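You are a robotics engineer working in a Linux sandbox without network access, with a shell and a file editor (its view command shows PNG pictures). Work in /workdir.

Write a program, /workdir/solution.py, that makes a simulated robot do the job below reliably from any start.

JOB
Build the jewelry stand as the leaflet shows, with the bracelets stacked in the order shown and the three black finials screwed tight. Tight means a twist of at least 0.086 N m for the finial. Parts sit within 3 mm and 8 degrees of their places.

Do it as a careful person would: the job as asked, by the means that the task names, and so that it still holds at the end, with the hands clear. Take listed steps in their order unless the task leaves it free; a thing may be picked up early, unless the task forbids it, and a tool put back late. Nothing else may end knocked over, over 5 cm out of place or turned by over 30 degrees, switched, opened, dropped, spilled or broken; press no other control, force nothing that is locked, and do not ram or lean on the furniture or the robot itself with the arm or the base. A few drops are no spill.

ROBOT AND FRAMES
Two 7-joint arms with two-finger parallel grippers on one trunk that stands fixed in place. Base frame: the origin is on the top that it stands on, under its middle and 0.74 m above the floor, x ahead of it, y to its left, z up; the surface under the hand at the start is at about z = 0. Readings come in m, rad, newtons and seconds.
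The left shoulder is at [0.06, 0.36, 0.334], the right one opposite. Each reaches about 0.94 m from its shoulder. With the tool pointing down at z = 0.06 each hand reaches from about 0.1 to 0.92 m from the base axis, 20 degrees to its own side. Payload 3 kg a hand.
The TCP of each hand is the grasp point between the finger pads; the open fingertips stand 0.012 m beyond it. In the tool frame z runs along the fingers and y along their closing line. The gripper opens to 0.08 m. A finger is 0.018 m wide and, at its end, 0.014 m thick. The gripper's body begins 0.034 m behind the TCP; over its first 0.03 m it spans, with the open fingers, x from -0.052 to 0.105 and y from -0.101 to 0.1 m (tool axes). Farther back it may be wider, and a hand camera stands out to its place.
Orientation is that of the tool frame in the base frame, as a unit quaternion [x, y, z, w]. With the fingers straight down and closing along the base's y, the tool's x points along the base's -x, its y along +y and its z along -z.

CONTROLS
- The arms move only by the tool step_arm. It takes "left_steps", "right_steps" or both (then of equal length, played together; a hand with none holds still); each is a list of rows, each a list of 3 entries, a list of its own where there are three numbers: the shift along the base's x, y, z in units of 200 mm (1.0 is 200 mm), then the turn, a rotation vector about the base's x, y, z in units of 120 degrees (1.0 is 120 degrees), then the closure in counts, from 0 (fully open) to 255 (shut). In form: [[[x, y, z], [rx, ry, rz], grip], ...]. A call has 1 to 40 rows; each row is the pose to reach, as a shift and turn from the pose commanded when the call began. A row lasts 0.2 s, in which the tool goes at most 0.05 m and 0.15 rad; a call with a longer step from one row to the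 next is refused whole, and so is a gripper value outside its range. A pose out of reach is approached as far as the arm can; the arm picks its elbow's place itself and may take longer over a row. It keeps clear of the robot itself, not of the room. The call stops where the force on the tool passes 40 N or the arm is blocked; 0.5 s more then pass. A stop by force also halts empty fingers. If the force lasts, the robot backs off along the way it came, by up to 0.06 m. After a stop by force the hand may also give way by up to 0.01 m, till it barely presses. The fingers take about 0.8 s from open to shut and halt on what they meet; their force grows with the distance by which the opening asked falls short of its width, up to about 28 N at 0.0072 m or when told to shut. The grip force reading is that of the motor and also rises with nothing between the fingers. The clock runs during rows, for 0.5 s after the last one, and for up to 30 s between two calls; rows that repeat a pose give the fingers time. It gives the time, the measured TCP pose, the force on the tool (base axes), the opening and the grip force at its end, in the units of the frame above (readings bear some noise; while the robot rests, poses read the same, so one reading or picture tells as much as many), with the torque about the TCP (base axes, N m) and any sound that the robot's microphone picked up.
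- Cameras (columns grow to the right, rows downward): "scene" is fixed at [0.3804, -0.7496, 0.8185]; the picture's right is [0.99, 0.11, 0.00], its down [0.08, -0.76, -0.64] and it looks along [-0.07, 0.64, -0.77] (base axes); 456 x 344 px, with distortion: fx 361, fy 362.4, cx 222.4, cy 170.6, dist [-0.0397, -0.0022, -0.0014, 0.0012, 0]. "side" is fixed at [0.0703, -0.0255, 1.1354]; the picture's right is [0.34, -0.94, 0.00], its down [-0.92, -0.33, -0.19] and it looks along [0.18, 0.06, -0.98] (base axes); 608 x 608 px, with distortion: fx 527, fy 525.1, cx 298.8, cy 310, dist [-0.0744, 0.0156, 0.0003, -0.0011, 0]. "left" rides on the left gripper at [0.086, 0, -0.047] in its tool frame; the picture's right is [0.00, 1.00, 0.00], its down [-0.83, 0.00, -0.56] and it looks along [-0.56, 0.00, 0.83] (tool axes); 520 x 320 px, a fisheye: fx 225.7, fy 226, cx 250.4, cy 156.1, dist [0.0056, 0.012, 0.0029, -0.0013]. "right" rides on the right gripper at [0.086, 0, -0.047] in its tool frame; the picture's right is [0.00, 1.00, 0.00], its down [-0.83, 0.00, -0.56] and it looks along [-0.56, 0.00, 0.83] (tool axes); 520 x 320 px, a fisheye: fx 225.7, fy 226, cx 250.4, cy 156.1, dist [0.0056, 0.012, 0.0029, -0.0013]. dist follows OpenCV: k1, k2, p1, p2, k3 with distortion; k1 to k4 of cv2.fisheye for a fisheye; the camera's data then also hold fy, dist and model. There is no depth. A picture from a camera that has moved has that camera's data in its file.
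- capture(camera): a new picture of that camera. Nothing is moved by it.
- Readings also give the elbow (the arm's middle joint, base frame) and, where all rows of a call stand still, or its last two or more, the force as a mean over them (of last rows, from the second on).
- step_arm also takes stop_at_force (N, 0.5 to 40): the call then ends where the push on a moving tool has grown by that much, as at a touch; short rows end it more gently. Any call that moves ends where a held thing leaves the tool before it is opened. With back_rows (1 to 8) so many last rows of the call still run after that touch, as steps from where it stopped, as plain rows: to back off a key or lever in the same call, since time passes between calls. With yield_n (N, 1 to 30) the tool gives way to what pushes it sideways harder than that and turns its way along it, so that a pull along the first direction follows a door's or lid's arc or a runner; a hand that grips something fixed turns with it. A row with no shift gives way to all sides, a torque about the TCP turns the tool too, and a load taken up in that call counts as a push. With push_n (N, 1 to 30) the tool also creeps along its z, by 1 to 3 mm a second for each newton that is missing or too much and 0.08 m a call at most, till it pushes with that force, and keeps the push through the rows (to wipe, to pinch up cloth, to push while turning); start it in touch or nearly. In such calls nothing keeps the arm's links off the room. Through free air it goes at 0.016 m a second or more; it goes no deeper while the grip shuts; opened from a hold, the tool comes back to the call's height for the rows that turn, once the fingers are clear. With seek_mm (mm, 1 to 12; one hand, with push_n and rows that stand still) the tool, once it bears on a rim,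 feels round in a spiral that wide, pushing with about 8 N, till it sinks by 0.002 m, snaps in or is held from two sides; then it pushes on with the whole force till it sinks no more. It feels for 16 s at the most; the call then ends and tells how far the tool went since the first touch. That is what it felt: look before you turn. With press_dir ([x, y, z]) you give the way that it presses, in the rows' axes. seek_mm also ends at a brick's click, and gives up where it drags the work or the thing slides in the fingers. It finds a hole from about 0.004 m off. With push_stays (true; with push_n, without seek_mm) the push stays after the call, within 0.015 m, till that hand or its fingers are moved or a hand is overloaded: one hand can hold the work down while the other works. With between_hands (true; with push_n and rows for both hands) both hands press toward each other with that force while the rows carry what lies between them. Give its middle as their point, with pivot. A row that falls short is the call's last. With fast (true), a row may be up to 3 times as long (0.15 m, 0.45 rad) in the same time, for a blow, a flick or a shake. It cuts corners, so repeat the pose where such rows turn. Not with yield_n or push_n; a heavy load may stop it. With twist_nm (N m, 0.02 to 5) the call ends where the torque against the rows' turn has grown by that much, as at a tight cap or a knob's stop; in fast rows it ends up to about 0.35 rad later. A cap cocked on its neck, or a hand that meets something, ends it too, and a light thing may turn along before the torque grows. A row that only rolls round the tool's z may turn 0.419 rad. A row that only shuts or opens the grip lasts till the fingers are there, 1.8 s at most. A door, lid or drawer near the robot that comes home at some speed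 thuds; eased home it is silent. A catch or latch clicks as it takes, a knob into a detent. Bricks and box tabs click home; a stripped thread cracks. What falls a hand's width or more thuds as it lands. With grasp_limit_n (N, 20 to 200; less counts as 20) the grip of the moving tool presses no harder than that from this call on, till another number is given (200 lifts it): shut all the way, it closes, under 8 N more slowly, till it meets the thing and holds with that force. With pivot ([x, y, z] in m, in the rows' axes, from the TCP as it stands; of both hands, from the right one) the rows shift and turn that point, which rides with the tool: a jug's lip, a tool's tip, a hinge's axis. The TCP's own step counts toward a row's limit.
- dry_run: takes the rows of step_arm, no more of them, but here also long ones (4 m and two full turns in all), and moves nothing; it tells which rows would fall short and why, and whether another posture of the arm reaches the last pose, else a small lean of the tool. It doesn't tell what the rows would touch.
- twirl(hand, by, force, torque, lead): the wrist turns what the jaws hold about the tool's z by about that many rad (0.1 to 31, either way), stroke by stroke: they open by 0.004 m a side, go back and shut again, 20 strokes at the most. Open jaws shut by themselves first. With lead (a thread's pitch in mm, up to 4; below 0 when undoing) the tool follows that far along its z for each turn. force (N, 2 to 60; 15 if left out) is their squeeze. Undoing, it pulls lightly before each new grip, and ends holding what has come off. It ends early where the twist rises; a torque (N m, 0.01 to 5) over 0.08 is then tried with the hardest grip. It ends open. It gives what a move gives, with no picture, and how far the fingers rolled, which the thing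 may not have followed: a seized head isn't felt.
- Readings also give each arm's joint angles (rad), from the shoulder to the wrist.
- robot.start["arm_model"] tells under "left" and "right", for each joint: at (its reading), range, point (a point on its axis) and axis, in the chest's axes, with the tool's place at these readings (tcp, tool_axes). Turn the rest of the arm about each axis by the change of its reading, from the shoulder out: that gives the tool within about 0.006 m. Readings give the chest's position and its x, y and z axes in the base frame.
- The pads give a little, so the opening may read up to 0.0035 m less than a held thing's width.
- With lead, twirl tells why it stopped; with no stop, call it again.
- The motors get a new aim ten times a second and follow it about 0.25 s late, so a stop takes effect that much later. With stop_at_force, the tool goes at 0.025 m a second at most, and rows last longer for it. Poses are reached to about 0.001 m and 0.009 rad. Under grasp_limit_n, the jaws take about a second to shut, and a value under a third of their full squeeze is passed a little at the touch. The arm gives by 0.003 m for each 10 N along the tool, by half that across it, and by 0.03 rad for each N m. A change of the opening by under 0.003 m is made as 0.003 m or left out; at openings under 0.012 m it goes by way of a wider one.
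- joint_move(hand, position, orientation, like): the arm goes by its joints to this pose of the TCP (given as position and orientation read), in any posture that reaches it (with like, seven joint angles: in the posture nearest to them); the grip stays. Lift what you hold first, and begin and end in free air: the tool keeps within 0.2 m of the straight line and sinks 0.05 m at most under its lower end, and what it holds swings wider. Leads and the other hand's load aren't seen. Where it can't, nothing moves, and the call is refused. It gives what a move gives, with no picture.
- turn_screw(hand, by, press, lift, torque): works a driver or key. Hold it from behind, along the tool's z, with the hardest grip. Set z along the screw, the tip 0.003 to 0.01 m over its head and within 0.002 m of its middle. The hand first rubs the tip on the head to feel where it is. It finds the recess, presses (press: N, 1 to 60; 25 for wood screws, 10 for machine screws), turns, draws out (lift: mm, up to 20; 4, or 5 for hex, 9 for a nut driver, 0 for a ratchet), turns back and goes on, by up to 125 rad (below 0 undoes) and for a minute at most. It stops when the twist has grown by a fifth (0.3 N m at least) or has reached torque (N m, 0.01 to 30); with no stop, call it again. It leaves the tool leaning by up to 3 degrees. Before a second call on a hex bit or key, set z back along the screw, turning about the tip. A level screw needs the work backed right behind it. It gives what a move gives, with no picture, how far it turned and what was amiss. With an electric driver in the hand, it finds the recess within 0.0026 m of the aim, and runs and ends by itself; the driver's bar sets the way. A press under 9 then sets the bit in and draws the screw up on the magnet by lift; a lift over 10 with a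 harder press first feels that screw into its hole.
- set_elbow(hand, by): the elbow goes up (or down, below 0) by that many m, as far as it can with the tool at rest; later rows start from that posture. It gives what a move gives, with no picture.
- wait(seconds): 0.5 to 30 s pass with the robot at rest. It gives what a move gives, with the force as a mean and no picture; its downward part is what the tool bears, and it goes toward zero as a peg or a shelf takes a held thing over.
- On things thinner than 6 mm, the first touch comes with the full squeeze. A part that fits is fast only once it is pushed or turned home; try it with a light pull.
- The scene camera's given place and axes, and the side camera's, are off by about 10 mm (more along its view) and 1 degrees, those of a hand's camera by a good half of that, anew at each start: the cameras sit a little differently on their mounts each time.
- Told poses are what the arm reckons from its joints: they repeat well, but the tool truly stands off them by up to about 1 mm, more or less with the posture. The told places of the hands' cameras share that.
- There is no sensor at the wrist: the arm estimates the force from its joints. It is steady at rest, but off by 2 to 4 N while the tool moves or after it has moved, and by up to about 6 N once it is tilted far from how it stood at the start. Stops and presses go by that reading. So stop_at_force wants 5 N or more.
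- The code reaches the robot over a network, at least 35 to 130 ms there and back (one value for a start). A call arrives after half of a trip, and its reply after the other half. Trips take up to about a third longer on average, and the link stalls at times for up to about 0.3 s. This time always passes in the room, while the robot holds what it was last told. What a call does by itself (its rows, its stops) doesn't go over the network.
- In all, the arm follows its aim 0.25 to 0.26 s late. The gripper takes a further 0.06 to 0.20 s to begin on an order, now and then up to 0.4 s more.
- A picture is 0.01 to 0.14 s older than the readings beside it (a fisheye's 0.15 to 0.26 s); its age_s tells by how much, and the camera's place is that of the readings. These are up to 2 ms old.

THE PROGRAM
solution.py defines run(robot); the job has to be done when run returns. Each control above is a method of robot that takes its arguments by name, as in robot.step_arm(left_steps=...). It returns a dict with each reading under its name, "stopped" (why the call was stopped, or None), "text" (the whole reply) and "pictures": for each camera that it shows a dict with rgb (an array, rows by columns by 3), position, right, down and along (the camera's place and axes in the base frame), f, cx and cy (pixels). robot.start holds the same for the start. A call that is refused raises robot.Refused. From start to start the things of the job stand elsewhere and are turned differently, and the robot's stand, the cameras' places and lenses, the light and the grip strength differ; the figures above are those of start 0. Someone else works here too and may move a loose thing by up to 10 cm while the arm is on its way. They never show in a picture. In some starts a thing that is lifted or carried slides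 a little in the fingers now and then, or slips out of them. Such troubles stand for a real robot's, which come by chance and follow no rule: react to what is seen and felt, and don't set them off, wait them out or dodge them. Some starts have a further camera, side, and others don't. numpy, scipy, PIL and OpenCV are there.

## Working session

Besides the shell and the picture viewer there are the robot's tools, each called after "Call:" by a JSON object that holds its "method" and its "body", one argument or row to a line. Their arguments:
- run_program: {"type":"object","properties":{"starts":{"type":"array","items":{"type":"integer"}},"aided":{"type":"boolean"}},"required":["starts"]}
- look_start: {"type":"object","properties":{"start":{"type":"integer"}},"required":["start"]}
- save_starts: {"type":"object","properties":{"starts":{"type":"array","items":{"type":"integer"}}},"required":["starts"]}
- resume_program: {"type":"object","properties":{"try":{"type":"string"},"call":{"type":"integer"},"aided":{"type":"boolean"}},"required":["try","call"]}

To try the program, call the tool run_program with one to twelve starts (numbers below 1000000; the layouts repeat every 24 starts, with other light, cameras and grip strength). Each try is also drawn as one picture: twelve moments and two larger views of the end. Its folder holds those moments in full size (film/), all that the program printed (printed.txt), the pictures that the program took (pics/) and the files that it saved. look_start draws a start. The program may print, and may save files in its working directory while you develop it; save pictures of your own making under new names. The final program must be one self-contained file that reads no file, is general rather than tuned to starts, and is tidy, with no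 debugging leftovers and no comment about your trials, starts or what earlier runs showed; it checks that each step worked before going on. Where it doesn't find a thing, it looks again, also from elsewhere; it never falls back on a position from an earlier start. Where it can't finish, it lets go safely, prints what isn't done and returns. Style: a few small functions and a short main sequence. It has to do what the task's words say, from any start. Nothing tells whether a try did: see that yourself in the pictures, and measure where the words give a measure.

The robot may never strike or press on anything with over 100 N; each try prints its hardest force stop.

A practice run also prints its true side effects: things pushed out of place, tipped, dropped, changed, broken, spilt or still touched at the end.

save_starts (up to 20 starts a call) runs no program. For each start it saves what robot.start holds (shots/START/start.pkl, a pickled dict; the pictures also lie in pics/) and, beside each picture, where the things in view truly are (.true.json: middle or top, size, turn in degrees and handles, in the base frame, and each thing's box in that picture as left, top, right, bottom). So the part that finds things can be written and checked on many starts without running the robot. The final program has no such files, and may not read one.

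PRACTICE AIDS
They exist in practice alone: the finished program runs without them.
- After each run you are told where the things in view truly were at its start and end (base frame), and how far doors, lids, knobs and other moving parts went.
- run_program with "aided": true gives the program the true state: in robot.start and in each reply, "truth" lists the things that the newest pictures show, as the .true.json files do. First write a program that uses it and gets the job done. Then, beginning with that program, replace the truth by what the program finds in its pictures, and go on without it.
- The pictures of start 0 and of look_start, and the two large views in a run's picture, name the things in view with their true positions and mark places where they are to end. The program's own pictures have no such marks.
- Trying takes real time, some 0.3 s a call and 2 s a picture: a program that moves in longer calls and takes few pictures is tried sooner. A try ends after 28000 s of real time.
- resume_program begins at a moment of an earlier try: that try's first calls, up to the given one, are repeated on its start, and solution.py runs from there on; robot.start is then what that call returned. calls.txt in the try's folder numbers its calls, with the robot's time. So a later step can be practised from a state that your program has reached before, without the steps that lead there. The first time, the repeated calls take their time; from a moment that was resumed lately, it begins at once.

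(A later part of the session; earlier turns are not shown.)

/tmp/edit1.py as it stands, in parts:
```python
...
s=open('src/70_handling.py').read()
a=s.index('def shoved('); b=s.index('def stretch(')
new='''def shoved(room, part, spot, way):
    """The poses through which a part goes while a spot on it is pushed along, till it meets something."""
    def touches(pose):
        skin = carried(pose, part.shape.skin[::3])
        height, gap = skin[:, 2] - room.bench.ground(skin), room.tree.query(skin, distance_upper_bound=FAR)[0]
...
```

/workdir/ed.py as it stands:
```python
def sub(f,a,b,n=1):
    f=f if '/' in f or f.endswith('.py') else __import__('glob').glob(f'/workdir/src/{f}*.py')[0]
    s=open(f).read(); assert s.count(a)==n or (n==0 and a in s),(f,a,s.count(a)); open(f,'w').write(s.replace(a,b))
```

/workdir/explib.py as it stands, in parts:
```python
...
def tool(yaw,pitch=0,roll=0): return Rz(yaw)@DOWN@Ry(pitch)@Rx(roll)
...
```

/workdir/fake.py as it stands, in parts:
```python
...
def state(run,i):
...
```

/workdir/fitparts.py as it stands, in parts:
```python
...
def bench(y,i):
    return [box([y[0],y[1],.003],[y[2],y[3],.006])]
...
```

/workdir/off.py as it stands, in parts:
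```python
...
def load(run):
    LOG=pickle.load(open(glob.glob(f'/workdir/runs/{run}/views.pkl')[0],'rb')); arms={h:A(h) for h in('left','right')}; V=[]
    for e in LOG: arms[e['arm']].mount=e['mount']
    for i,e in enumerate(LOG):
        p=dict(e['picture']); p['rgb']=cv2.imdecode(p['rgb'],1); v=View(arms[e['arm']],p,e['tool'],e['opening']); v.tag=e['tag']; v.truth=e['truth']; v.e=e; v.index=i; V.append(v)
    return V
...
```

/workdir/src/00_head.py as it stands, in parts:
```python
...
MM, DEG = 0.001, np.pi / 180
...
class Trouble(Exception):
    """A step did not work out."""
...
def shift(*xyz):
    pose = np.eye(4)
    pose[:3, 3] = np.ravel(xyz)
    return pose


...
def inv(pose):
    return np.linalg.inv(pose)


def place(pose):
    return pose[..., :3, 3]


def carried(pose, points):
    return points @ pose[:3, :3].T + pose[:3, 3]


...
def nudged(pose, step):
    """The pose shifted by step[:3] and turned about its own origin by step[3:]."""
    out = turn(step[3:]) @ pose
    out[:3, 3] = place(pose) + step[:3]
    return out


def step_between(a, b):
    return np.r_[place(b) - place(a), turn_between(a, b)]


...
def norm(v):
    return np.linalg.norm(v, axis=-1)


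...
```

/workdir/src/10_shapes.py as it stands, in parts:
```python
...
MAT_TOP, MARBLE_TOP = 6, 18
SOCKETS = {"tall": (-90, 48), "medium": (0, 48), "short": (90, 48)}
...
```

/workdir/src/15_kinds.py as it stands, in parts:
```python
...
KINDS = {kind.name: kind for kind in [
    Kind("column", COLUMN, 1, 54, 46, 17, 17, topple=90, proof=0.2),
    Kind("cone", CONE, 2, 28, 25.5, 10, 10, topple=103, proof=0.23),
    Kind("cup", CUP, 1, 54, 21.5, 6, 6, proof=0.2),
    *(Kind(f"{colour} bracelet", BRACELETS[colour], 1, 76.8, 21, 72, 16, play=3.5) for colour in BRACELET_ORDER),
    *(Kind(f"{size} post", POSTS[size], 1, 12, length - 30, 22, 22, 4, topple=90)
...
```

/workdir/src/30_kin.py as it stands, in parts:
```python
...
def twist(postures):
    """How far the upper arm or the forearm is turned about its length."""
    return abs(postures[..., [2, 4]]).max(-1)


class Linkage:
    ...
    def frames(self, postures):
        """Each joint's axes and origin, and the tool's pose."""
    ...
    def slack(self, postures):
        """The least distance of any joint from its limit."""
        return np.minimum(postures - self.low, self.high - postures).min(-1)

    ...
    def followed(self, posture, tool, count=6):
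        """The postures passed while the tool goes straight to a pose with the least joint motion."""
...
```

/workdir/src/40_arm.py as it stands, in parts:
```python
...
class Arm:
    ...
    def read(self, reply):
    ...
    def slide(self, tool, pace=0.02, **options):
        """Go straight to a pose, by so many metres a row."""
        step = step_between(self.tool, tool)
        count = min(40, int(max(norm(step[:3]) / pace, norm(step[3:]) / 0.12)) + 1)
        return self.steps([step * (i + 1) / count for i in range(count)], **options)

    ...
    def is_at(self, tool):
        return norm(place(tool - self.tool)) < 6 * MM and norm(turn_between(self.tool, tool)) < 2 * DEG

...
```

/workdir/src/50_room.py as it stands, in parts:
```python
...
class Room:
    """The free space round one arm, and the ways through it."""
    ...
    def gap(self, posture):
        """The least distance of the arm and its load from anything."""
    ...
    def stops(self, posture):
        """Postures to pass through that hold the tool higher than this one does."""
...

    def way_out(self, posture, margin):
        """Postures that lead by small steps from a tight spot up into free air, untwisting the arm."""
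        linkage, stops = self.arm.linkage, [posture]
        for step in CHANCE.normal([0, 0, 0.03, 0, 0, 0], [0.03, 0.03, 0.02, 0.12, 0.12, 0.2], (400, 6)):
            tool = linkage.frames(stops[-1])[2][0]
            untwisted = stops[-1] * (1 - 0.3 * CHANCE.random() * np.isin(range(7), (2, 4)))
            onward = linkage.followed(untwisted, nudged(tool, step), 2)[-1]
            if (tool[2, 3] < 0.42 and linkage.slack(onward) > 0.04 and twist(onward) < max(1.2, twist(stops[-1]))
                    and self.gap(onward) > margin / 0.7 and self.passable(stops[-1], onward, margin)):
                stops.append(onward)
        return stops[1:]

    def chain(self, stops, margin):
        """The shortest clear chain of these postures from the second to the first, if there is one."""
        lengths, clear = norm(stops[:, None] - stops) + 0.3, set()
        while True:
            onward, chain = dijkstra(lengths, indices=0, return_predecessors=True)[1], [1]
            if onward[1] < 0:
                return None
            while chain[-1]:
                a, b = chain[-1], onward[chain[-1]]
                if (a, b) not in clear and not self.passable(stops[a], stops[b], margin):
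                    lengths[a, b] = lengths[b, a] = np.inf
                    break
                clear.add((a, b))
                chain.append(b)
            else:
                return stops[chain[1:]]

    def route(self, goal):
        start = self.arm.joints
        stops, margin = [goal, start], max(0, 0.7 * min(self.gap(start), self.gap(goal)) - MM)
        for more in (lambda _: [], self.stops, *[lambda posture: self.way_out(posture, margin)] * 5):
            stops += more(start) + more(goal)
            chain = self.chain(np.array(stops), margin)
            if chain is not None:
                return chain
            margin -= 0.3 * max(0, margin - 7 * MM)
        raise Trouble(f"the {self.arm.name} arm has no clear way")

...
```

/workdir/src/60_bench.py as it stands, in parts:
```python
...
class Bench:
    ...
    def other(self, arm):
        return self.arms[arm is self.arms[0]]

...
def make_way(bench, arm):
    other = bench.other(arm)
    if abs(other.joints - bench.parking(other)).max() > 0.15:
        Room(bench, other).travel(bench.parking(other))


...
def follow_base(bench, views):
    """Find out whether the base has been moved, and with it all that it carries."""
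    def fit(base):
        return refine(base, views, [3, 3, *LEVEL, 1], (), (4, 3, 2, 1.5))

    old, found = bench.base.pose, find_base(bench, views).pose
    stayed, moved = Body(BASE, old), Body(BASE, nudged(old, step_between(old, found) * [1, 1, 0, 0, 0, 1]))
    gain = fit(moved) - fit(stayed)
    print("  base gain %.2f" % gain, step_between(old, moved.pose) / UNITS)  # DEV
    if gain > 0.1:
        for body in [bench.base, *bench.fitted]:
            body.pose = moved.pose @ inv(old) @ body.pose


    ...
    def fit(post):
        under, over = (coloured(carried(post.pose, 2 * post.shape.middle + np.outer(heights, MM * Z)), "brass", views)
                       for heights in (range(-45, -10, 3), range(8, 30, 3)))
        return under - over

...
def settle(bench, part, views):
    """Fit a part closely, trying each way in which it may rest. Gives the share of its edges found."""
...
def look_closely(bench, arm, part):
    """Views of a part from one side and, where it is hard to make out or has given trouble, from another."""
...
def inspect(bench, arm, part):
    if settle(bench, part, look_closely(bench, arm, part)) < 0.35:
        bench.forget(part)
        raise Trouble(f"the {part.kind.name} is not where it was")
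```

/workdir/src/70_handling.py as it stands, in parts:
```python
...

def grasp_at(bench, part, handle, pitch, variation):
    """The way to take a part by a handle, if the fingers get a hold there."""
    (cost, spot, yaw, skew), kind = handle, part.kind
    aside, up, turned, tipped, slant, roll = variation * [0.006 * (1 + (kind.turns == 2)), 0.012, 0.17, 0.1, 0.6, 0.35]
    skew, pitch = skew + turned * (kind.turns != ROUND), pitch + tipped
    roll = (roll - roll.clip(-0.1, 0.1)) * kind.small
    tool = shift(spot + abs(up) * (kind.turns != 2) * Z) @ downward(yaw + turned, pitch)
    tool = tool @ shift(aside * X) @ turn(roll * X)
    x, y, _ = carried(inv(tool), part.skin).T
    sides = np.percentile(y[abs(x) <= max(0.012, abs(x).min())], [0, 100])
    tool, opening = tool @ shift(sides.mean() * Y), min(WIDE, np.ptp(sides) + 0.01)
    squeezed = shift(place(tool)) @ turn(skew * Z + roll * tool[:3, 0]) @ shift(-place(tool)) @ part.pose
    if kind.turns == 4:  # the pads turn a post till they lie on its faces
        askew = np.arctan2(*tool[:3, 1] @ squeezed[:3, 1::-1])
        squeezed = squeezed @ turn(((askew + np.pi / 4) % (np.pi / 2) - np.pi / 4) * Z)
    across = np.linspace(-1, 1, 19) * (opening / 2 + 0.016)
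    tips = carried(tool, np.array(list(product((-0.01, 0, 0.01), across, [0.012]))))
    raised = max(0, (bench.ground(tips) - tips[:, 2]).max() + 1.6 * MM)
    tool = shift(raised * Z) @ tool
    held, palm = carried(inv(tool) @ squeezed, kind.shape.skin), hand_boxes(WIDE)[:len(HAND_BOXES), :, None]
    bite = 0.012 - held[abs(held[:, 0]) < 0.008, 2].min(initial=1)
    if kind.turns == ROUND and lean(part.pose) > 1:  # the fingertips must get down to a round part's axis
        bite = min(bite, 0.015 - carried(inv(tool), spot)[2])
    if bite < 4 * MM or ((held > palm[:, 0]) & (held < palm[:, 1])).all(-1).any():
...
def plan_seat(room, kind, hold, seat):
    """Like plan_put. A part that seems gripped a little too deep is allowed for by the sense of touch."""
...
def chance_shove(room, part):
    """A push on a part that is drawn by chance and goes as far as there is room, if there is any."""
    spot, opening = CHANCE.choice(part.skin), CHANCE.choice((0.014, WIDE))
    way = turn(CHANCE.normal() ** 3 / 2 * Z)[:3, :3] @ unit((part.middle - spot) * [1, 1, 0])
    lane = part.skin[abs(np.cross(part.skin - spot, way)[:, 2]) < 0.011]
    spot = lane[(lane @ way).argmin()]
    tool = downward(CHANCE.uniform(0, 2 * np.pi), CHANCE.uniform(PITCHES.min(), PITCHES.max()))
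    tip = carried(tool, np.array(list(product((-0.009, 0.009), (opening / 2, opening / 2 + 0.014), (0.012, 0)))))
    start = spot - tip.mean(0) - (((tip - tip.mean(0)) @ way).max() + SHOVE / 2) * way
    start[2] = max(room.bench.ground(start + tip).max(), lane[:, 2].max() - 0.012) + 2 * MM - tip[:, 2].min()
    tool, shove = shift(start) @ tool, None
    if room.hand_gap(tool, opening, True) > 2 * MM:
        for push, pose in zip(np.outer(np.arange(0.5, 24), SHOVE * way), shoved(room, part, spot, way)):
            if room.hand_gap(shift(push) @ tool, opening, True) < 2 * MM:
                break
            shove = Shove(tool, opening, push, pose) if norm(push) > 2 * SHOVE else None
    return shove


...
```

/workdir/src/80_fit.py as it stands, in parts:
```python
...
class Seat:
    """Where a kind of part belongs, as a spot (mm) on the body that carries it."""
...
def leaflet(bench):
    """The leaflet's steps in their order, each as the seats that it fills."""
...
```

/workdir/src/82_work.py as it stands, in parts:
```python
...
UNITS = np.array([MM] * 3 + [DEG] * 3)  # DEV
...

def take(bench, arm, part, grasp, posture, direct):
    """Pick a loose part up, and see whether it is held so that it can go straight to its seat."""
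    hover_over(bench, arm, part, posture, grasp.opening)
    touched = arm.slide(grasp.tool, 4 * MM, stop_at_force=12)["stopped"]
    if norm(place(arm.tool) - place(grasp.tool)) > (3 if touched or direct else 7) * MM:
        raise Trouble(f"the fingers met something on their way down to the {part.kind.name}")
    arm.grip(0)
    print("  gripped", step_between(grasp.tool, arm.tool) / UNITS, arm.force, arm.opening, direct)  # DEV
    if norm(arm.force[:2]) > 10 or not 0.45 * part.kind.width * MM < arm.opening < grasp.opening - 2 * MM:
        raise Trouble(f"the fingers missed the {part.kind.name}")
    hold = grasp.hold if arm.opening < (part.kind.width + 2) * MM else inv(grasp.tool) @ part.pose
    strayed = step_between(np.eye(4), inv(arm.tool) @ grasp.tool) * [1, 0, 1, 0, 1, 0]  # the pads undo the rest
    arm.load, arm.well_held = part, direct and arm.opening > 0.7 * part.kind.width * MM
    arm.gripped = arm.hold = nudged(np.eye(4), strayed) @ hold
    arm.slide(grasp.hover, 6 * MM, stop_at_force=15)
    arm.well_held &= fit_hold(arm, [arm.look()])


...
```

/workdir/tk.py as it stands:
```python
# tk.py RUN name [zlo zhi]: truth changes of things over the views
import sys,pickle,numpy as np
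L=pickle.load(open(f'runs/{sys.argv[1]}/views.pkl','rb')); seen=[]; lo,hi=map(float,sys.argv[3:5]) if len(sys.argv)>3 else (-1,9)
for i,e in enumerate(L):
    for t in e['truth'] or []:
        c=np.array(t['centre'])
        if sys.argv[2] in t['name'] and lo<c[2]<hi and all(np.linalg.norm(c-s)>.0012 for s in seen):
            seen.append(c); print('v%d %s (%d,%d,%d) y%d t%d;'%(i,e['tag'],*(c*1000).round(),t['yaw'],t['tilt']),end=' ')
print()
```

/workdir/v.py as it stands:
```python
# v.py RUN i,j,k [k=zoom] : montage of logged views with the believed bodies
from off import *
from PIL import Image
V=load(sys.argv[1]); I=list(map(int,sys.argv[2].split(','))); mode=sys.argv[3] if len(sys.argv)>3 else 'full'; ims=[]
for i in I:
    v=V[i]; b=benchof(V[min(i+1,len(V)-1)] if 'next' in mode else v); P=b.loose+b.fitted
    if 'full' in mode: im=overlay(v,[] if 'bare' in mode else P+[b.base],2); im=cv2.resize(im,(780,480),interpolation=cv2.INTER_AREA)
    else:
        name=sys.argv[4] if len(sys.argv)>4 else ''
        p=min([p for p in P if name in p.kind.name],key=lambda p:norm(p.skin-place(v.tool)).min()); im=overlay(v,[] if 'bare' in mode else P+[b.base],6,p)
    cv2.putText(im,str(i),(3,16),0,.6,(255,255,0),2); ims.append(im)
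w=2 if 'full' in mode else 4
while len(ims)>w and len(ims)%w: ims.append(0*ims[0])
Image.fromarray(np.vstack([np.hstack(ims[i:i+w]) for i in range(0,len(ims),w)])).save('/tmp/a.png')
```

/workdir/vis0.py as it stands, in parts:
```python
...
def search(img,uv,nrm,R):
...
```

```bash
cd /workdir && sed -n 203,216p runs/036_start18/printed.txt | cut -c1-200; python tk.py 036_start18 bar | cut -c1-900; python v.py 036_start18 218,220,222,223,224,225 full
```

```text
  gripped [-0.    0.03 -0.22  0.01  0.04  0.04] [0.7 0.8 1.5] 0.0175 True
  carrier fit 0.66 [ 0.42  0.27 -0.  ] v215
  peck left -0.8 [0.  0.3 6.9] [ 0.13 -0.35 -0.77  0.12  0.25  0.25]
  carrier fit 0.63 [ 1.47 -0.48  0.  ] v217
  seated v217 sure 0.32 [-0.17 -0.19 -0.35] bar(395,150,183 y90 t0)
bar left [220.79 319.65  13.71]
  settle v218 fit 0.69 lean 2.8 off flat 4.5 [221.16 318.16  17.01]
  hover v222 sure 0.28 pitch 44
  gripped [-2.39 -1.03  1.62 -0.05  0.62 -0.16] [-9.1  0.9  7.2] 0.0097 False
  set down [ 254.79 -125.61   16.44] lean 2 -0.5283794105732583
bar left [ 254.79 -125.61   15.  ]
  settle v225 fit 0.47 lean 2.4 off flat 0.6 [ 242.9  -128.02   15.03]
  hover v229 sure 0.22 pitch -0
  gripped [ 0.1   0.46 -0.1  -0.14  0.21 -0.17] [-0.6  0.4 -0.2] 0.0175 True
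v0  (221,318,15) y87 t0; v0  (337,559,14) y87 t5; v0  (314,406,15) y-169 t0; v167 bar (337,559,69) y86 t5; v168 bar (256,-125,55) y-60 t0; v169 bar (256,-125,15) y-60 t0; v174 bar (256,-125,70) y-60 t0; v186 bar (257,-126,71) y-60 t1; v187 bar (414,60,178) y90 t0; v188 bar (374,60,178) y90 t0; v189 bar (394,60,143) y90 t0; v195 bar (313,407,69) y-169 t1; v196 bar (256,-125,57) y90 t1; v203 bar (255,-126,15) y90 t0; v214 bar (255,-126,70) y90 t0; v215 bar (414,150,218) y90 t0; v216 bar (374,149,217) y90 t0; v217 bar (395,150,183) y90 t0; v223 bar (203,325,18) y47 t2; v224 bar (241,-124,56) y-59 t2; v224 bar (400,57,143) y89 t0; v224 bar (401,147,183) y90 t0; v225 bar (241,-124,15) y-59 t0; v230 bar (241,-125,70) y-60 t0; v231 bar (241,-127,15) y-60 t0; v242 bar (242,-127,70) y-60 t1; v243 bar (415,239,258) y90 t1; v244 bar (375,240,258) y90 t1; v258 bar (306,-125,56) y-60 t1; v259 bar (30
```

View /tmp/a.png

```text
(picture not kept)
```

```bash
cd /workdir && cat src/30_kin.py | sed -n 10,22p; cat > _t.py <<'EOF'
from fake import *
for run,i in (('036_start4',267),('036_start19',230)):
    r,b=state(run,i); a=b.arms[1]; make_way(b,a); room=Room(b,a)
    seat=Seat(KINDS['short post'],b.base,(*SOCKETS['short'],MARBLE_TOP))
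    pl=plan_seat(room,seat.kind,a.hold,seat)[1]
    print(place(a.tool)*1e3,a.joints.round(2),'gap',room.gap(a.joints)*1e3,'hold',a.hold[:3,2].round(2),place(inv(a.hold))*1e3)
    T=a.linkage.frames(pl[1])[2][0]
    print('goal',room.gap(pl[1])*1e3,pl[1],place(T)*1e3,T[:3,2].round(2),T[:3,0].round(2), a.linkage.slack(pl[1]), twist(pl[1]), len(room.stops(pl[1])), len(room.way_out(pl[1],.007)))
EOF
python _t.py
```

```text
    angles = np.asarray(angles)[:, None, None]
    return np.eye(3) + np.sin(angles) * cross + (1 - np.cos(angles)) * (cross @ cross)


def twist(postures):
    """How far the upper arm or the forearm is turned about its length."""
    return abs(postures[..., [2, 4]]).max(-1)


class Linkage:
    """Forward and inverse kinematics of one arm, for many postures at once."""

    def __init__(self, model, chest):
[ 373.8 -298.9   76.6] [0.1 0.  0.1 2.8 0.1 0.5 0.2] gap 30.0 hold [1.  0.  0.2] [  7.9  -0.  100.4]
goal 25.000032680566267 [-1.2  1.6  1.2  2.6  0.8  0.4  0.4] [394.8 -47.9 172. ] [-0.   1.   0.2] [ 0.  -0.2  1. ] 0.1097097390427666 1.19856046242352 12 20
[ 379.1 -366.6   74.3] [ 0.1  0.  -0.1  3.   0.   0.2 -0.6] gap 30.0 hold [ 1. -0. -0.] [ -7.2   0.  100.2]
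goal 25.000023079773744 [-1.4  1.6  1.2  2.8  0.1  0.2  1.1] [393.8 -97.4 171.4] [ 0.  1. -0.] [0. 0. 1.] 0.14238375966077177 1.1582441325177109 12 13
```

```bash
cd /workdir && f() { grep -v "^  \(stock\|base gain\|carrier\|peck\)" runs/036_start$1/printed.txt | grep -A$3 -m1 "$2" | cut -c1-170; echo; }; f 21 "DROP bar" 12; python tk.py 036_start21 bar | tr ';' '\n' | tail -6; f 23 "DROP short" 32;  python tk.py 036_start23 short | cut -c1-600
```

```text
>>> DROP bar [ 497.97 -257.19  397.5 ] v255
Trying again: the bar slipped out of the fingers.
  seen bar 0.05 [217. 452.  20.] 6;
bar left [216.94 451.6   20.21]
  settle v261 fit 0.65 lean 3.7 off flat 5.0 [217.05 454.92  17.36]
  hover v265 sure 0.35 pitch 33
  gripped [ 0.17 -0.65  0.29  0.13 -0.15  0.3 ] [1.1 1.7 0.5] 0.0173 False
  set down [ 256.92 -123.83   18.05] lean 3 1.9084173077662907
bar left [ 256.92 -123.83   15.  ]
  settle v268 fit 0.64 lean 0.4 off flat 1.2 [ 257.06 -124.13   16.17]
  hover v272 sure 0.45 pitch -0
  gripped [-0.43  0.24  0.2   0.08 -0.31  0.05] [0.9 3.9 0.7] 0.0177 True
  seated v276 sure 0.25 [ 0.41  0.92 -0.3 ] bar(370,122,183 y-102 t0)

 v267 bar (258,-124,53) y119 t2
 v268 bar (257,-124,15) y119 t0
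 v274 bar (390,118,220) y-101 t1
 v275 bar (350,127,220) y-102 t0
 v276 bar (370,122,183) y-102 t0
 
>>> DROP short post [445.19 100.98 172.52] v191
Trying again: the short post slipped out of the fingers.
  seen short post 0.07 [494. 103.  62.] 6; 0.05 [345.   0.  89.] 0; 0.02 [269. 400.   7.] 93; 0.02 [144. 144.   9.] 96; 0.01 [262. 263.  14.] 91;
  seen finial 0.32 [520. 500.  16.] 0; 0.06 [152. 216.  13.] 0; 0.04 [196.  59.  18.] 1; 0.01 [582. 201.  11.] 0;
short post left [494.   102.7   62.27]
  settle v197 fit 0.64 lean 32.9 off flat 39.8 [486.89 100.63  57.66]
  shoves 120 cramp now 3.01
  shoves 120 cramp now 3.02
  hover v201 sure 0.29 pitch 0
  pushed [  9.93 -26.18   0.  ] [ 10.17 -26.31  -0.07] [ 1.4 -1.4 -1.3]
short post left [495.62  78.36  57.66]
  settle v202 fit 0.65 lean 33.0 off flat 39.7 [486.12 100.69  58.08]
  shoves 120 cramp now 3.00
  shoves 120 cramp now 2.99
  hover v206 sure 0.20 pitch 3
  pushed [  0.02 -76.     0.  ] [  0.27 -75.89  -0.54] [-0.1 -0.1 -0.9]
short post right [484.56  29.4   58.08]
  settle v207 fit 0.73 lean 32.6 off flat 39.6 [488.1  101.11  57.42]
  shoves 120 cramp now 3.04
  shoves 120 cramp now 3.03
  hover v211 sure 0.22 pitch 1
  pushed [  7.47 -18.55   0.  ] [  7.61 -18.7    0.83] [ 1.9 -0.7 -1.2]
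short post left [494.69  87.77  57.42]
  settle v212 fit 0.65 lean 32.4 off flat 39.0 [486.84 100.64  58.16]
  shoves 120 cramp now 2.98
  shoves 120 cramp now 2.99
  hover v216 sure 0.29 pitch -9
  pushed [ 16.25 -11.67   0.  ] [ 16.38 -11.81   0.43] [ 0.3 -0.4 -1.7]
short post left [500.07  92.28  58.16]
  settle v217 fit 0.66 lean 33.1 off flat 40.1 [486.9  100.75  57.55]
  shoves 120 cramp now 3.01
  shoves 120 cramp now 3.01
  hover v221 sure 0.20 pitch 33

v0  (391,200,71) y-90 t0; v190 short post (391,200,125) y-91 t0; v191 short post (487,101,57) y-91 t33; v237 short post (486,99,56) y-92 t34; 
```

```bash
cd /workdir && cat > sl.py <<'EOF'
import re,glob,numpy as np
for f in sorted(glob.glob('runs/02[2-9]*/printed.txt')+glob.glob('runs/03*/printed.txt')):
    L=open(f).read().split('\n'); last=None
    for i,l in enumerate(L):
        m=re.match(r'([a-z ]+) (left|right) \[(.*)\]',l)
        if m: last=m
        m=re.match(r'Trying again: the (.*) slipped',l)
        if m and last and not any(x.startswith('>>>') for x in L[i-3:i]):
            nx=next((n for n in (re.match(r'([a-z ]+) (left|right) \[(.*)\]',x) for x in L[i:]) if n and n[1]==m[1]),None)
            c=next((re.search(r'(joint_move|step_arm|wait)',x)[1] for x in L[i-1:i] if x.startswith('  ##')),'?')
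            v=lambda m:np.array(m[3].split(),float)[:2].round().astype(int)
            print(f[5:8],f.split('start')[1].split('/')[0],m[1][:10],c[:4],v(last),nx and v(nx),end=' | ')
EOF
python sl.py
```

```text
023 12 bar ? [404 325] [353 227] | 024 35 cup ? [ 467 -142] [ 466 -142] | 024 35 yellow bra ? [ 433 -301] [ 430 -300] | 024 37 finial ? [493 311] [524 364] | 024 41 finial ? [394 141] None | 024 43 finial ? [393  91] [ 470 -185] | 024 43 finial ? [ 470 -185] [ 496 -256] | 024 43 finial ? [ 496 -256] [ 460 -286] | 024 43 finial ? [ 456 -293] [ 354 -128] | 024 47 column ? [ 331 -218] [ 331 -220] | 024 47 cup ? [ 418 -109] [ 418 -107] | 024 47 bar ? [152 143] [ 409 -326] | 025 47 bar ? [405 524] [439 489] | 026 24 finial ? [ 407 -300] [210 395] | 026 25 yellow bra ? [ 239 -283] [ 294 -173] | 026 25 bar ? [186 340] [286 -55] | 026 26 cup ? [ 465 -125] [ 464 -126] | 026 28 bar ? [ 256 -226] [ 257 -226] | 026 28 finial ? [217 506] [404 343] | 026 39 red bracel step [ 407 -275] [ 410 -275] | 027 59 red bracel step [ 286 -430] [ 296 -435] | 027 59 yellow bra step [ 257 -322] [ 274 -319] | 027 65 tall post ? [440 306] [440 306] | 027 65 bar ? [ 258 -225] [ 251 -229] | 027 66 teal brace step [ 454 -209] [ 456 -209] | 027 69 bar ? [340 553] [ 255 -125] | 032 51 cone ? [460  64] [459  64] | 032 51 column step [ 395 -161] [ 392 -160] | 032 51 bar ? [338 294] [338 293] | 032 55 cone ? [451  32] [338  11] | 032 55 cone ? [338  11] [401 187] | 032 55 cone ? [401 187] [507 102] | 033 12 red bracel ? [ 192 -341] [396 476] | 033 12 yellow bra ? [ 288 -266] [ 312 -216] | 034 73 bar ? [188 341] [ 361 -137] | 034 73 bar ? [ 361 -137] [ 370 -168] | 034 76 cone ? [480 260] [577 312] | 034 77 cone ? [ 309 -225] [ 310 -217] | 034 77 red bracel step [ 227 -392] [ 257 -392] | 034 77 bar ?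 [ 408 -400] [ 419 -380] | 034 78 cone ? [429 252] [341 242] | 034 78 cone ? [341 242] [341 244] | 034 78 cone ? [340 243] [342 242] | 034 78 tall post ? [391 355] None | 034 83 teal brace step [ 460 -401] [ 459 -400] | 034 83 bar ? [236  29] [218  25] | 035 78 tall post step [ 473 -174] [ 479 -104] | 036 16 medium pos ? [601 197] [582 248] | 036 20 bar ? [493 530] [519 552] | 036 20 bar ? [304 410] [308 469] | 036 7 cone ? [357  52] [401 188] | 036 7 bar ? [ 277 -251] [ 284 -236] | 
```

```bash
cd /workdir && grep -v "^  \(stock\|carrier\|seen\|hold\)" runs/036_start7/printed.txt | sed -n '/DROP column/,/^red bracelet/p' | cut -c1-140; python tk.py 036_start7 cone | tr ';' '\n' | tail -12 | tr '\n' ';'; python tk.py 036_start7 base
```

```text
>>> DROP column [308.31  75.08 101.32] v98
  seated v98 sure 0.00 [ 0.99 -0.67 -0.04] 
  seated v99 sure 0.01 [-1.38  3.44 -0.28] 
Trying again: the column does not sit in its place.
  base gain -0.00 [-0.96  0.77  0.    0.   -0.   -0.28]
cup left [ 310.39 -198.52   14.85]
  settle v109 fit 0.55 lean 0.9 off flat 2.0 [ 309.08 -197.89   16.55]
  hover v113 sure 0.26 pitch 0
  gripped [-0.25 -0.13  0.3  -0.06 -0.1  -0.01] [ 0.4  0.1 -0.1] 0.0532 True
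>>> DROP cup [ 312.04 -186.29   69.53] v115
Trying again: the cup slipped out of the fingers.
  base gain 0.00 [-0.75  1.35  0.    0.   -0.   -0.33]
cup right [ 311.86 -185.86   15.  ]
  settle v121 fit 0.68 lean 0.6 off flat 0.6 [ 311.34 -186.69   14.66]
  hover v125 sure 0.67 pitch -12
  gripped [ 0.   -0.48  0.   -0.04  0.01 -0.38] [-0.1  0.4  0.5] 0.0532 True
  peck left 5.6 [-0.3 -1.2  1.1] [-0.4   0.06  5.63 -0.24 -0.12  0.1 ]
  peck left 6.5 [ 0.2 -1.3  1.7] [-0.6  -0.44  6.53 -0.24 -0.12  0.1 ]
  peck left 6.4 [ 1.  -1.2  1.4] [ 0.22  0.23  6.43 -0.24 -0.12  0.1 ]
  peck left 4.9 [ 1.3 -0.5  1.2] [ 0.16  0.15  4.93 -0.24 -0.12  0.1 ]
  peck left 0.4 [-0.4 -0.6  1.6] [ 0.68  0.25  0.43 -0.24 -0.12  0.1 ]
  seated v129 sure 0.55 [-0.24 -0.33  0.71] cup(317,-108,27 y-21 t0)
cone right [510.12  11.07  12.51]
  settle v130 fit 0.70 lean 107.5 off flat 68.7 [504.95   8.48  12.05]
  shoves 120 cramp now 4.03
  shoves 120 cramp now 4.07
  hover v134 sure 0.75 pitch 29
  pushed [10.86 99.41  0.  ] [10.01 99.25  0.75] [-1.4 -2.7  0.8]
cone left [495.27  95.48  12.05]
  settle v135 fit 0.58 lean 104.2 off flat 62.3 [512.1   80.63  11.96]
  shoves 79 cramp now 4.02
  shoves 90 cramp now 4.03
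  hover v139 sure 0.19 pitch 31
  pushed [-13.31  66.69   0.  ] [-13.02  66.65  -0.17] [ 1.4 -0.1 -0.4]
cone right [516.78 136.47  11.96]
  settle v140 fit 0.38 lean 29.0 off flat 16.2 [503.84 101.36  35.06]
  hover v144 sure 0.11 pitch -12
  gripped [ 0.09  0.89  2.44  0.15  0.03 -0.01] [ 0.1 -1.1  6. ] 0.0 False
Trying again: the fingers missed the cone.
  base gain -0.00 [-0.25  0.24  0.   -0.   -0.   -0.02]
column left [350.88  35.63  49.91]
  settle v151 fit 0.72 lean 89.4 off flat 72.3 [349.    37.55  52.7 ]
  hover v155 sure 0.47 pitch -12
  gripped [ 0.24  0.06  0.3   0.06 -0.09 -0.06] [ 1.   2.7 -1.2] 0.0547 False
  set down [ 285.13 -225.07   50.36] lean 21 1.0537211266301514
  ## left step_arm t1285 v158 left joints allow a turn about the tool's z of: [4.887, -1.396] | stops so far: 1, the hardest at 40 N | stopp
column right [ 285.13 -225.07   42.  ]
  settle v158 fit 0.83 lean 0.1 off flat 0.4 [ 298.57 -219.72   41.68]
  hover v162 sure 0.50 pitch -12
  gripped [ 0.05  0.04  0.   -0.15 -0.29 -0.27] [-0.1  0.   1.6] 0.054 True
  peck left 0.4 [ 0.4 -0.5  2.2] [-0.87 -0.07  0.41 -0.07 -0.03  0.19]
  seated v166 sure 0.39 [-1.01  0.04  0.71] column(304,78,60 y-140 t0)
cone left [503.84 101.36  35.06]
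  settle v167 fit 0.49 lean 113.0 off flat 61.9 [517.88  93.2   14.01]
  shoves 120 cramp now 4.18
  shoves 120 cramp now 4.21
  hover v171 sure 0.05 pitch 31
  pushed [16.69 11.03  0.  ] [16.73 10.32  0.21] [ 1.7 -0.2 -0.3]
cone right [527.04 104.05  14.01]
  settle v172 fit 0.51 lean 38.6 off flat 21.3 [510.78  73.59  28.68]
  hover v176 sure 0.06 pitch -18
  gripped [ 0.19 -0.59  0.92 -0.07  0.01 -0.32] [-0.8 -0.7  0.9] 0.0 False
Trying again: the fingers missed the cone.
  base gain -0.00 [ 0.27  0.05  0.   -0.   -0.    0.07]
cone left [510.78  73.59  28.68]
  settle v183 fit 0.54 lean 101.5 off flat 59.8 [518.49  53.73  12.67]
  shoves 67 cramp now 4.15
  shoves 83 cramp now 4.03
  hover v187 sure 0.35 pitch -18
  pushed [ 16.39 -11.47   0.  ] [ 16.46 -11.48   0.34] [-0.1  1.   1.4]
cone left [525.54  42.48  12.67]
  settle v188 fit 0.73 lean 107.3 off flat 63.9 [540.54  36.5   10.46]
  shoves 0 cramp now 3.80
  shoves 0 cramp now 4.01
Trying again: the cone cannot be gripped where it lies.
  base gain 0.00 [-0.57 -0.14  0.    0.    0.   -0.04]
cone right [301.02  63.65  55.44]
  settle v198 fit 0.77 lean 0.2 off flat 1.3 [309.52 -45.23  53.16]
  hover v202 sure 0.67 pitch 33
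  gripped [-0.96  0.64  0.22 -0.39 -0.04  0.11] [-0.2 -0.6  0. ] 0.0266 False
  set down [ 384.41 -225.27   38.44] lean 0 3.2560690601703657
cone right [ 384.41 -225.27   35.  ]
  settle v205 fit 0.77 lean 0.3 off flat 0.3 [ 384.92 -225.3    34.82]
  hover v209 sure 0.68 pitch -0
  gripped [ 0.78  0.2  -0.3  -0.1   0.05  0.07] [ 0.6 -0.7  1.1] 0.0266 True
  peck left 9.2 [ 0.5 -1.8  0.6] [-0.46  0.21  9.24 -0.28 -0.04 -0.17]
  peck left 10.5 [ 0.7 -1.2  0.4] [-0.56  0.31 10.54 -0.28 -0.04 -0.17]
  peck left 10.0 [ 0.7 -2.1  1. ] [-0.11 -0.28 10.04 -0.18 -0.09 -0.17]
  peck left 0.7 [0.1 0.3 0.6] [-0.4  -0.3   0.74 -0.28 -0.04 -0.17]
  seated v213 sure 0.60 [-1.2   0.19  0.29] cone(304,2,53 y-106 t0)
red bracelet right [ 247.33 -345.5    15.85]
 v140 cone (511,83,10) y119 t103; v145 cone (516,62,10) y44 t103; v177 cone (516,53,10) y46 t103; v188 cone (523,46,10) y37 t103; v203 cone (321,-17,99) y22 t6; v204 cone (386,-226,73) y-108 t6; v205 cone (385,-225,35) y-108 t0; v210 cone (384,-225,91) y-108 t1; v211 cone (322,13,77) y-106 t0; v212 cone (291,-9,78) y-106 t0; v213 cone (304,2,53) y-106 t0; ;v0  (346,0,26) y-90 t0; v57 cone (337,-7,26) y-86 t0; 
```

```bash
cd /workdir && grep -h -B3 "hardest" runs/036_start7/printed.txt | head -4 | cut -c1-420;  grep -h -B3 "hardest" runs/036_start15/printed.txt | head -4 | cut -c1-420; grep -h -B4 "hardest" runs/036_start16/printed.txt | head -5 | cut -c1-420; grep -v "^  \(stock\|carrier\|seen\|peck\)" runs/036_start7/printed.txt | sed -n '/DROP cone.*v46/,/v6[0-9]/p' | cut -c1-140; cat t12.py
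```

```text
  hold v156 fit 0.48 alt 0.61 w 54.7 [-0.25 -2.67  0.31 -0.01  0.38  0.01] SLID
  hold v157 fit 0.64 alt 0.58 w 54.7 [-0.    0.06  0.5   0.01  0.5   0.06] 
  set down [ 285.13 -225.07   50.36] lean 21 1.0537211266301514
  ## left step_arm t1285 v158 left joints allow a turn about the tool's z of: [4.887, -1.396] | stops so far: 1, the hardest at 40 N | stopped in row 1 (left hand): the force on the tool passed its limit at 40 N (the readings are from after the stop); the commanded pose is now the measured one
  hover v78 sure 0.26 pitch -18
  gripped [ -6.04 -12.71  -6.25  -1.73   0.49   0.48] [-11.3 -33.    1. ] 0.0221 False
Trying again: the fingers missed the column.
  ## left step_arm t579 v79 left joints allow a turn about the tool's z of: [5.061, -2.618] | stops so far: 1, the hardest at 42 N | stopped in row 1 (right hand): the force on the tool passed its limit at 42 N (the readings are from after the stop); the commanded pose is now the measured one
  settle v137 fit 0.68 lean 90.5 off flat 186.9 [600.88 197.32   7.72]
medium post left [600.88 197.32   7.72]
  settle v141 fit 0.66 lean 90.7 off flat 186.8 [601.07 197.23   7.72]
  hover v145 sure 0.23 pitch 37
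  ## left step_arm t1131 v146 left joints allow a turn about the tool's z of: [5.411, -1.396] | stops so far: 1, the hardest at 45 N | stopped in row 1 (left hand): the force on the tool passed its limit at 45 N (the readings are from after the stop); the commanded pose is now the measured one
>>> DROP cone [397.5   90.79 370.45] v46
Trying again: the cone slipped out of the fingers.
  base gain -0.00 [ 1.25  0.69  0.    0.   -0.   -0.33]
cone right [332.22  74.8   36.23]
  settle v52 fit 0.70 lean 104.0 off flat 62.8 [332.77  74.02  34.14]
  hover v56 sure 0.64 pitch -22
  gripped [-0.97  1.69  0.85 -0.42 -0.31  0.09] [-1.5  5.3 -0.9] 0.0315 False
  hold v57 fit 0.43 alt 0.49 w 27.4 [ 0.63 -0.92  1.13 -0.03 -0.73  0.12] SLID
  hold v58 fit 0.36 alt 0.34 w 27.4 [-1.    1.51 -0.83 -0.03 -0.55  0.09] 
  set down [ 432.79 -274.77   16.83] lean 103 -0.2877823570196017
cone right [ 432.79 -274.77   16.83]
  settle v59 fit 0.69 lean 104.1 off flat 62.7 [ 432.05 -273.83   16.27]
  hover v63 sure 0.41 pitch -22
# random lying parts: kinematic take / set down / seat
from fake import *
import io,contextlib
name=sys.argv[1]; rg=np.random.default_rng(int(sys.argv[2])); k=KINDS[name]; t0=time.time(); res=[]
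while time.time()-t0<float(sys.argv[3]):
    n=int(rg.integers(24)); r,b=setup(n); skip=name=='cone' and rg.random()<.5
    for seat in (s for st in leaflet(b) for s in st):
        if seat.kind is k and not skip: break
        if seat.kind is k: skip=False
        p=[p for p in b.loose if p.kind is seat.kind][0]; p.pose=seat.home; b.loose.remove(p); b.fitted.append(p)
    p=[p for p in b.loose if p.kind is k][0]; was=p.middle
    for _ in range(300):
        xy=(was+rg.random()*(place(seat.home)-was))[:2]+rg.normal(0,.04,2); p.pose=shift(*xy,0)@turn(rg.uniform(0,6.3)*Z)@turn(k.topple*DEG*Y)@shift(-k.shape.middle)
        if not b.level_under(p,-.003): continue
        p.pose=shift((b.ground(p.skin)-p.skin[:,2]).max()*Z)@p.pose
        if min(cKDTree(o.skin[o.skin[:,2]>p.skin[:,2].min()+.002]).query(p.skin)[0].min() for o in b.besides(p) if o.skin[:,2].max()>p.skin[:,2].min()+.003)>.003: break
    else: continue
    o='%d %s '%(n,(p.middle*1000).round()); t=time.time(); ok=False
    try:
      with contextlib.redirect_stdout(io.StringIO()):
        for i in range(5):
            arm,p,_=choose(b,[p],seat) or choose(b,[p],seat,True) or (_ for _ in ()).throw(Trouble('no grasp')); o+=' '+arm.name[0].upper(); make_way(b,arm)
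            g,q,direct=plan_take(Room(b,arm,p),p,seat,False)[1] or plan_take(Room(b,arm,p),p,seat,True)[1] or (_ for _ in ()).throw(Trouble('no grasp 2')); arm.grip(g.opening); Room(b,arm).travel(q); arm.slide(g.tool); arm.load,arm.hold=p,g.hold; arm.grip(k.width*MM); arm.slide(g.hover)
            o+='p%d h%d'%(round(np.arcsin(g.tool[2,0])/DEG),inv(g.hold)[2,3]*1000)
            room=Room(b,arm)
            pose,q=plan_seat(room,k,g.hold,seat)[1] if direct else plan_rest(room,k,g.hold,seat)
            room.travel(q); h=arm.tool; arm.slide(pose@inv(g.hold)); arm.load=None; arm.grip(min(.08,k.width*MM+.01)); arm.slide(h)
            o+='>p%d'%round(np.arcsin(arm.tool[2,0])/DEG)
            if direct: ok=True; break
            o+='[l%d]'%(lean(p.pose)/DEG); p.moves+=1
            if lean(p.pose)<.6: p.pose=b.upright(p)
    except Trouble as e: o+=' !!%s'%e
    res.append(ok); print(o,'cpu %.0f'%(time.time()-t),'' if ok else 'FAIL',flush=True)
print(name,sum(res),len(res))
```

```bash
cd /workdir && cat > _e.py <<'EOF'
from ed import sub
sub('60','''    gain = fit(moved) - fit(stayed)
    print("  base gain %.2f" % gain, step_between(old, moved.pose) / UNITS)  # DEV
    if gain > 0.1:
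        for body in [bench.base, *bench.fitted]:
            body.pose = moved.pose @ inv(old) @ body.pose
''','''    seen = moved if fit(moved) > fit(stayed) + 0.1 else stayed
    print("  base gain", seen is moved, step_between(old, seen.pose) / UNITS)  # DEV
    if norm(seen.skin - bench.base.skin).max() > 3.5 * MM:
        for body in [bench.base, *bench.fitted]:
            body.pose = seen.pose @ inv(old) @ body.pose
''')
sub('60','''    if settle(bench, part, look_closely(bench, arm, part)) < 0.35:
''','''    fit = settle(bench, part, look_closely(bench, arm, part))
    if fit < 0.35 or any(norm(other.middle - part.middle) < 0.012 for other in bench.fitted if other.kind is part.kind):
''')
sub('82','''    arm.slide(grasp.hover, 6 * MM, stop_at_force=15)
''','''    lift(arm, grasp.hover)
''')
sub('82','''def take(bench''','''def lift(arm, hover):
    """Draw a gripped part back to where the hand hovered. If it catches, raise it a little first."""
    for _ in range(3):
        if not arm.slide(hover, 6 * MM, stop_at_force=9)["stopped"] or arm.is_at(hover):
            return
        print("  !! lift stopped", place(hover - arm.tool) / MM, arm.force)  # DEV
        arm.slide(shift(min(0.01, (hover - arm.tool)[2, 3]) * Z) @ arm.tool, 3 * MM, stop_at_force=15)
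    caught, arm.load = arm.load, None
    raise Trouble(f"the {caught.kind.name} is caught on something")


def take(bench''')
sub('70','''    across = np.linspace(-1, 1, 19)''','''    squeezed = shift(-pinched(tool, carried(squeezed, kind.shape.skin)).mean() * tool[:3, 1]) @ squeezed
    across = np.linspace(-1, 1, 19)''')
sub('70','''    x, y, _ = carried(inv(tool), part.skin).T
    sides = np.percentile(y[abs(x) <= max(0.012, abs(x).min())], [0, 100])
''','''    sides = pinched(tool, part.skin)
''')
sub('70','''def grasp_at(''','''def pinched(tool, skin):
    """Where on their way the two pads meet a part."""
    x, y, _ = carried(inv(tool), skin).T
    y = y[abs(x) <= max(0.012, abs(x).min())]
    return np.array([y.min(), y.max()])


def grasp_at(''')
sub('70','[:, 2]) < 0.011]','[:, 2]) < 0.007]')
sub('70','lane[:, 2].max() - 0.012)','lane[:, 2].max() - 0.018)')
sub('50','''    def way_out(''','''    def bridges(self, start, goal):
        """Postures to pass through that hold the tool over the line from one posture to another, or short of it."""
        linkage = self.arm.linkage
        first, last = linkage.frames(np.array([start, goal]))[2]
        stops = [linkage.followed(start + share * (goal - start),
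                                  shift(-short, 0, up) @ nudged(first, share * step_between(first, last)))[-1]
                 for share, up, short in product((0.25, 0.5, 0.75), (0.03, 0.11, 0.22), (0, 0.11))]
        return [q for q in stops if linkage.slack(q) > 0.03 and twist(q) < 1.2 and self.gap(q) > 15 * MM]

    def way_out(''')
sub('50','''        """The shortest clear chain of these postures from the second to the first, if there is one."""
        lengths, clear = norm(stops[:, None] - stops) + 0.3, set()
''','''        """The shortest clear chain of these postures from the second to the first. A load stays low over the mat."""
        spots = carried(inv(self.bench.mat.pose), place(self.arm.linkage.frames(stops)[2]))
        risks = bool(self.arm.load) * 15 * (spots[:, 2] + 2 * (abs(spots[:, 0] + 0.04) - 0.1).clip(0))
        lengths = 0.3 + norm(stops[:, None] - stops) + norm(spots[:, None] - spots) * (risks[:, None] + risks)
        clear = set()
''')
sub('50','''        for more in (lambda _: [], self.stops, *[lambda posture: self.way_out(posture, margin)] * 5):
            stops += more(start) + more(goal)
            chain = self.chain(np.array(stops), margin)
            if chain is not None:
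                return chain
            margin -= 0.3 * max(0, margin - 7 * MM)
''','''        for tries in range(7):
            chain = self.chain(np.array(stops), margin)
            if chain is not None:
                return chain
            if tries:
                margin -= 0.3 * max(0, margin - 7 * MM)
                stops += self.way_out(start, margin) + self.way_out(goal, margin)
            else:
                stops += self.stops(start) + self.stops(goal) + (self.bridges(start, goal) if self.arm.load else [])
''')
EOF
python _e.py; cat > _t.py <<'EOF'
from fake import *
for run,i in (('036_start4',267),('036_start19',230),('036_start23',190),('036_start21',254),('036_start7',45),('034_start78',219)):
    r,b=state(run,i); a=[a for a in b.arms if a.load][0]; make_way(b,a); room=Room(b,a)
    seat=next(s for st in leaflet(b) for s in st if s.kind is a.load.kind and all(norm(place(p.pose-s.home))>.004 for p in b.fitted))
    pl=plan_seat(room,seat.kind,a.hold,seat)[1]; t=time.time()
    try: W=room.route(pl[1]); print(run,seat.kind.name,place(a.tool)*1e3,*(place(a.linkage.frames(W)[2])*1e3).round(),'%.0f s'%(time.time()-t))
    except Trouble as e: print(run,e,'%.0f s'%(time.time()-t))
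EOF
python _t.py
```

```text
036_start4 the right arm has no clear way 22 s
036_start19 the right arm has no clear way 30 s
036_start23 short post [389.5 200.4 160.3] [452. 170. 220.] [344. -90. 171.] 0 s
036_start21 bar [ 258.4 -122.7   74.5] [176. -61. 144.] [370. 122. 234.] 0 s
036_start7 cone [387.8 184.8  93.8] [350. 101. 122.] [313.  16.  91.] 0 s
034_start78 tall post [390.9 355.2 241.1] [234. 271. 354.] [204.  18. 251.] 1 s
```

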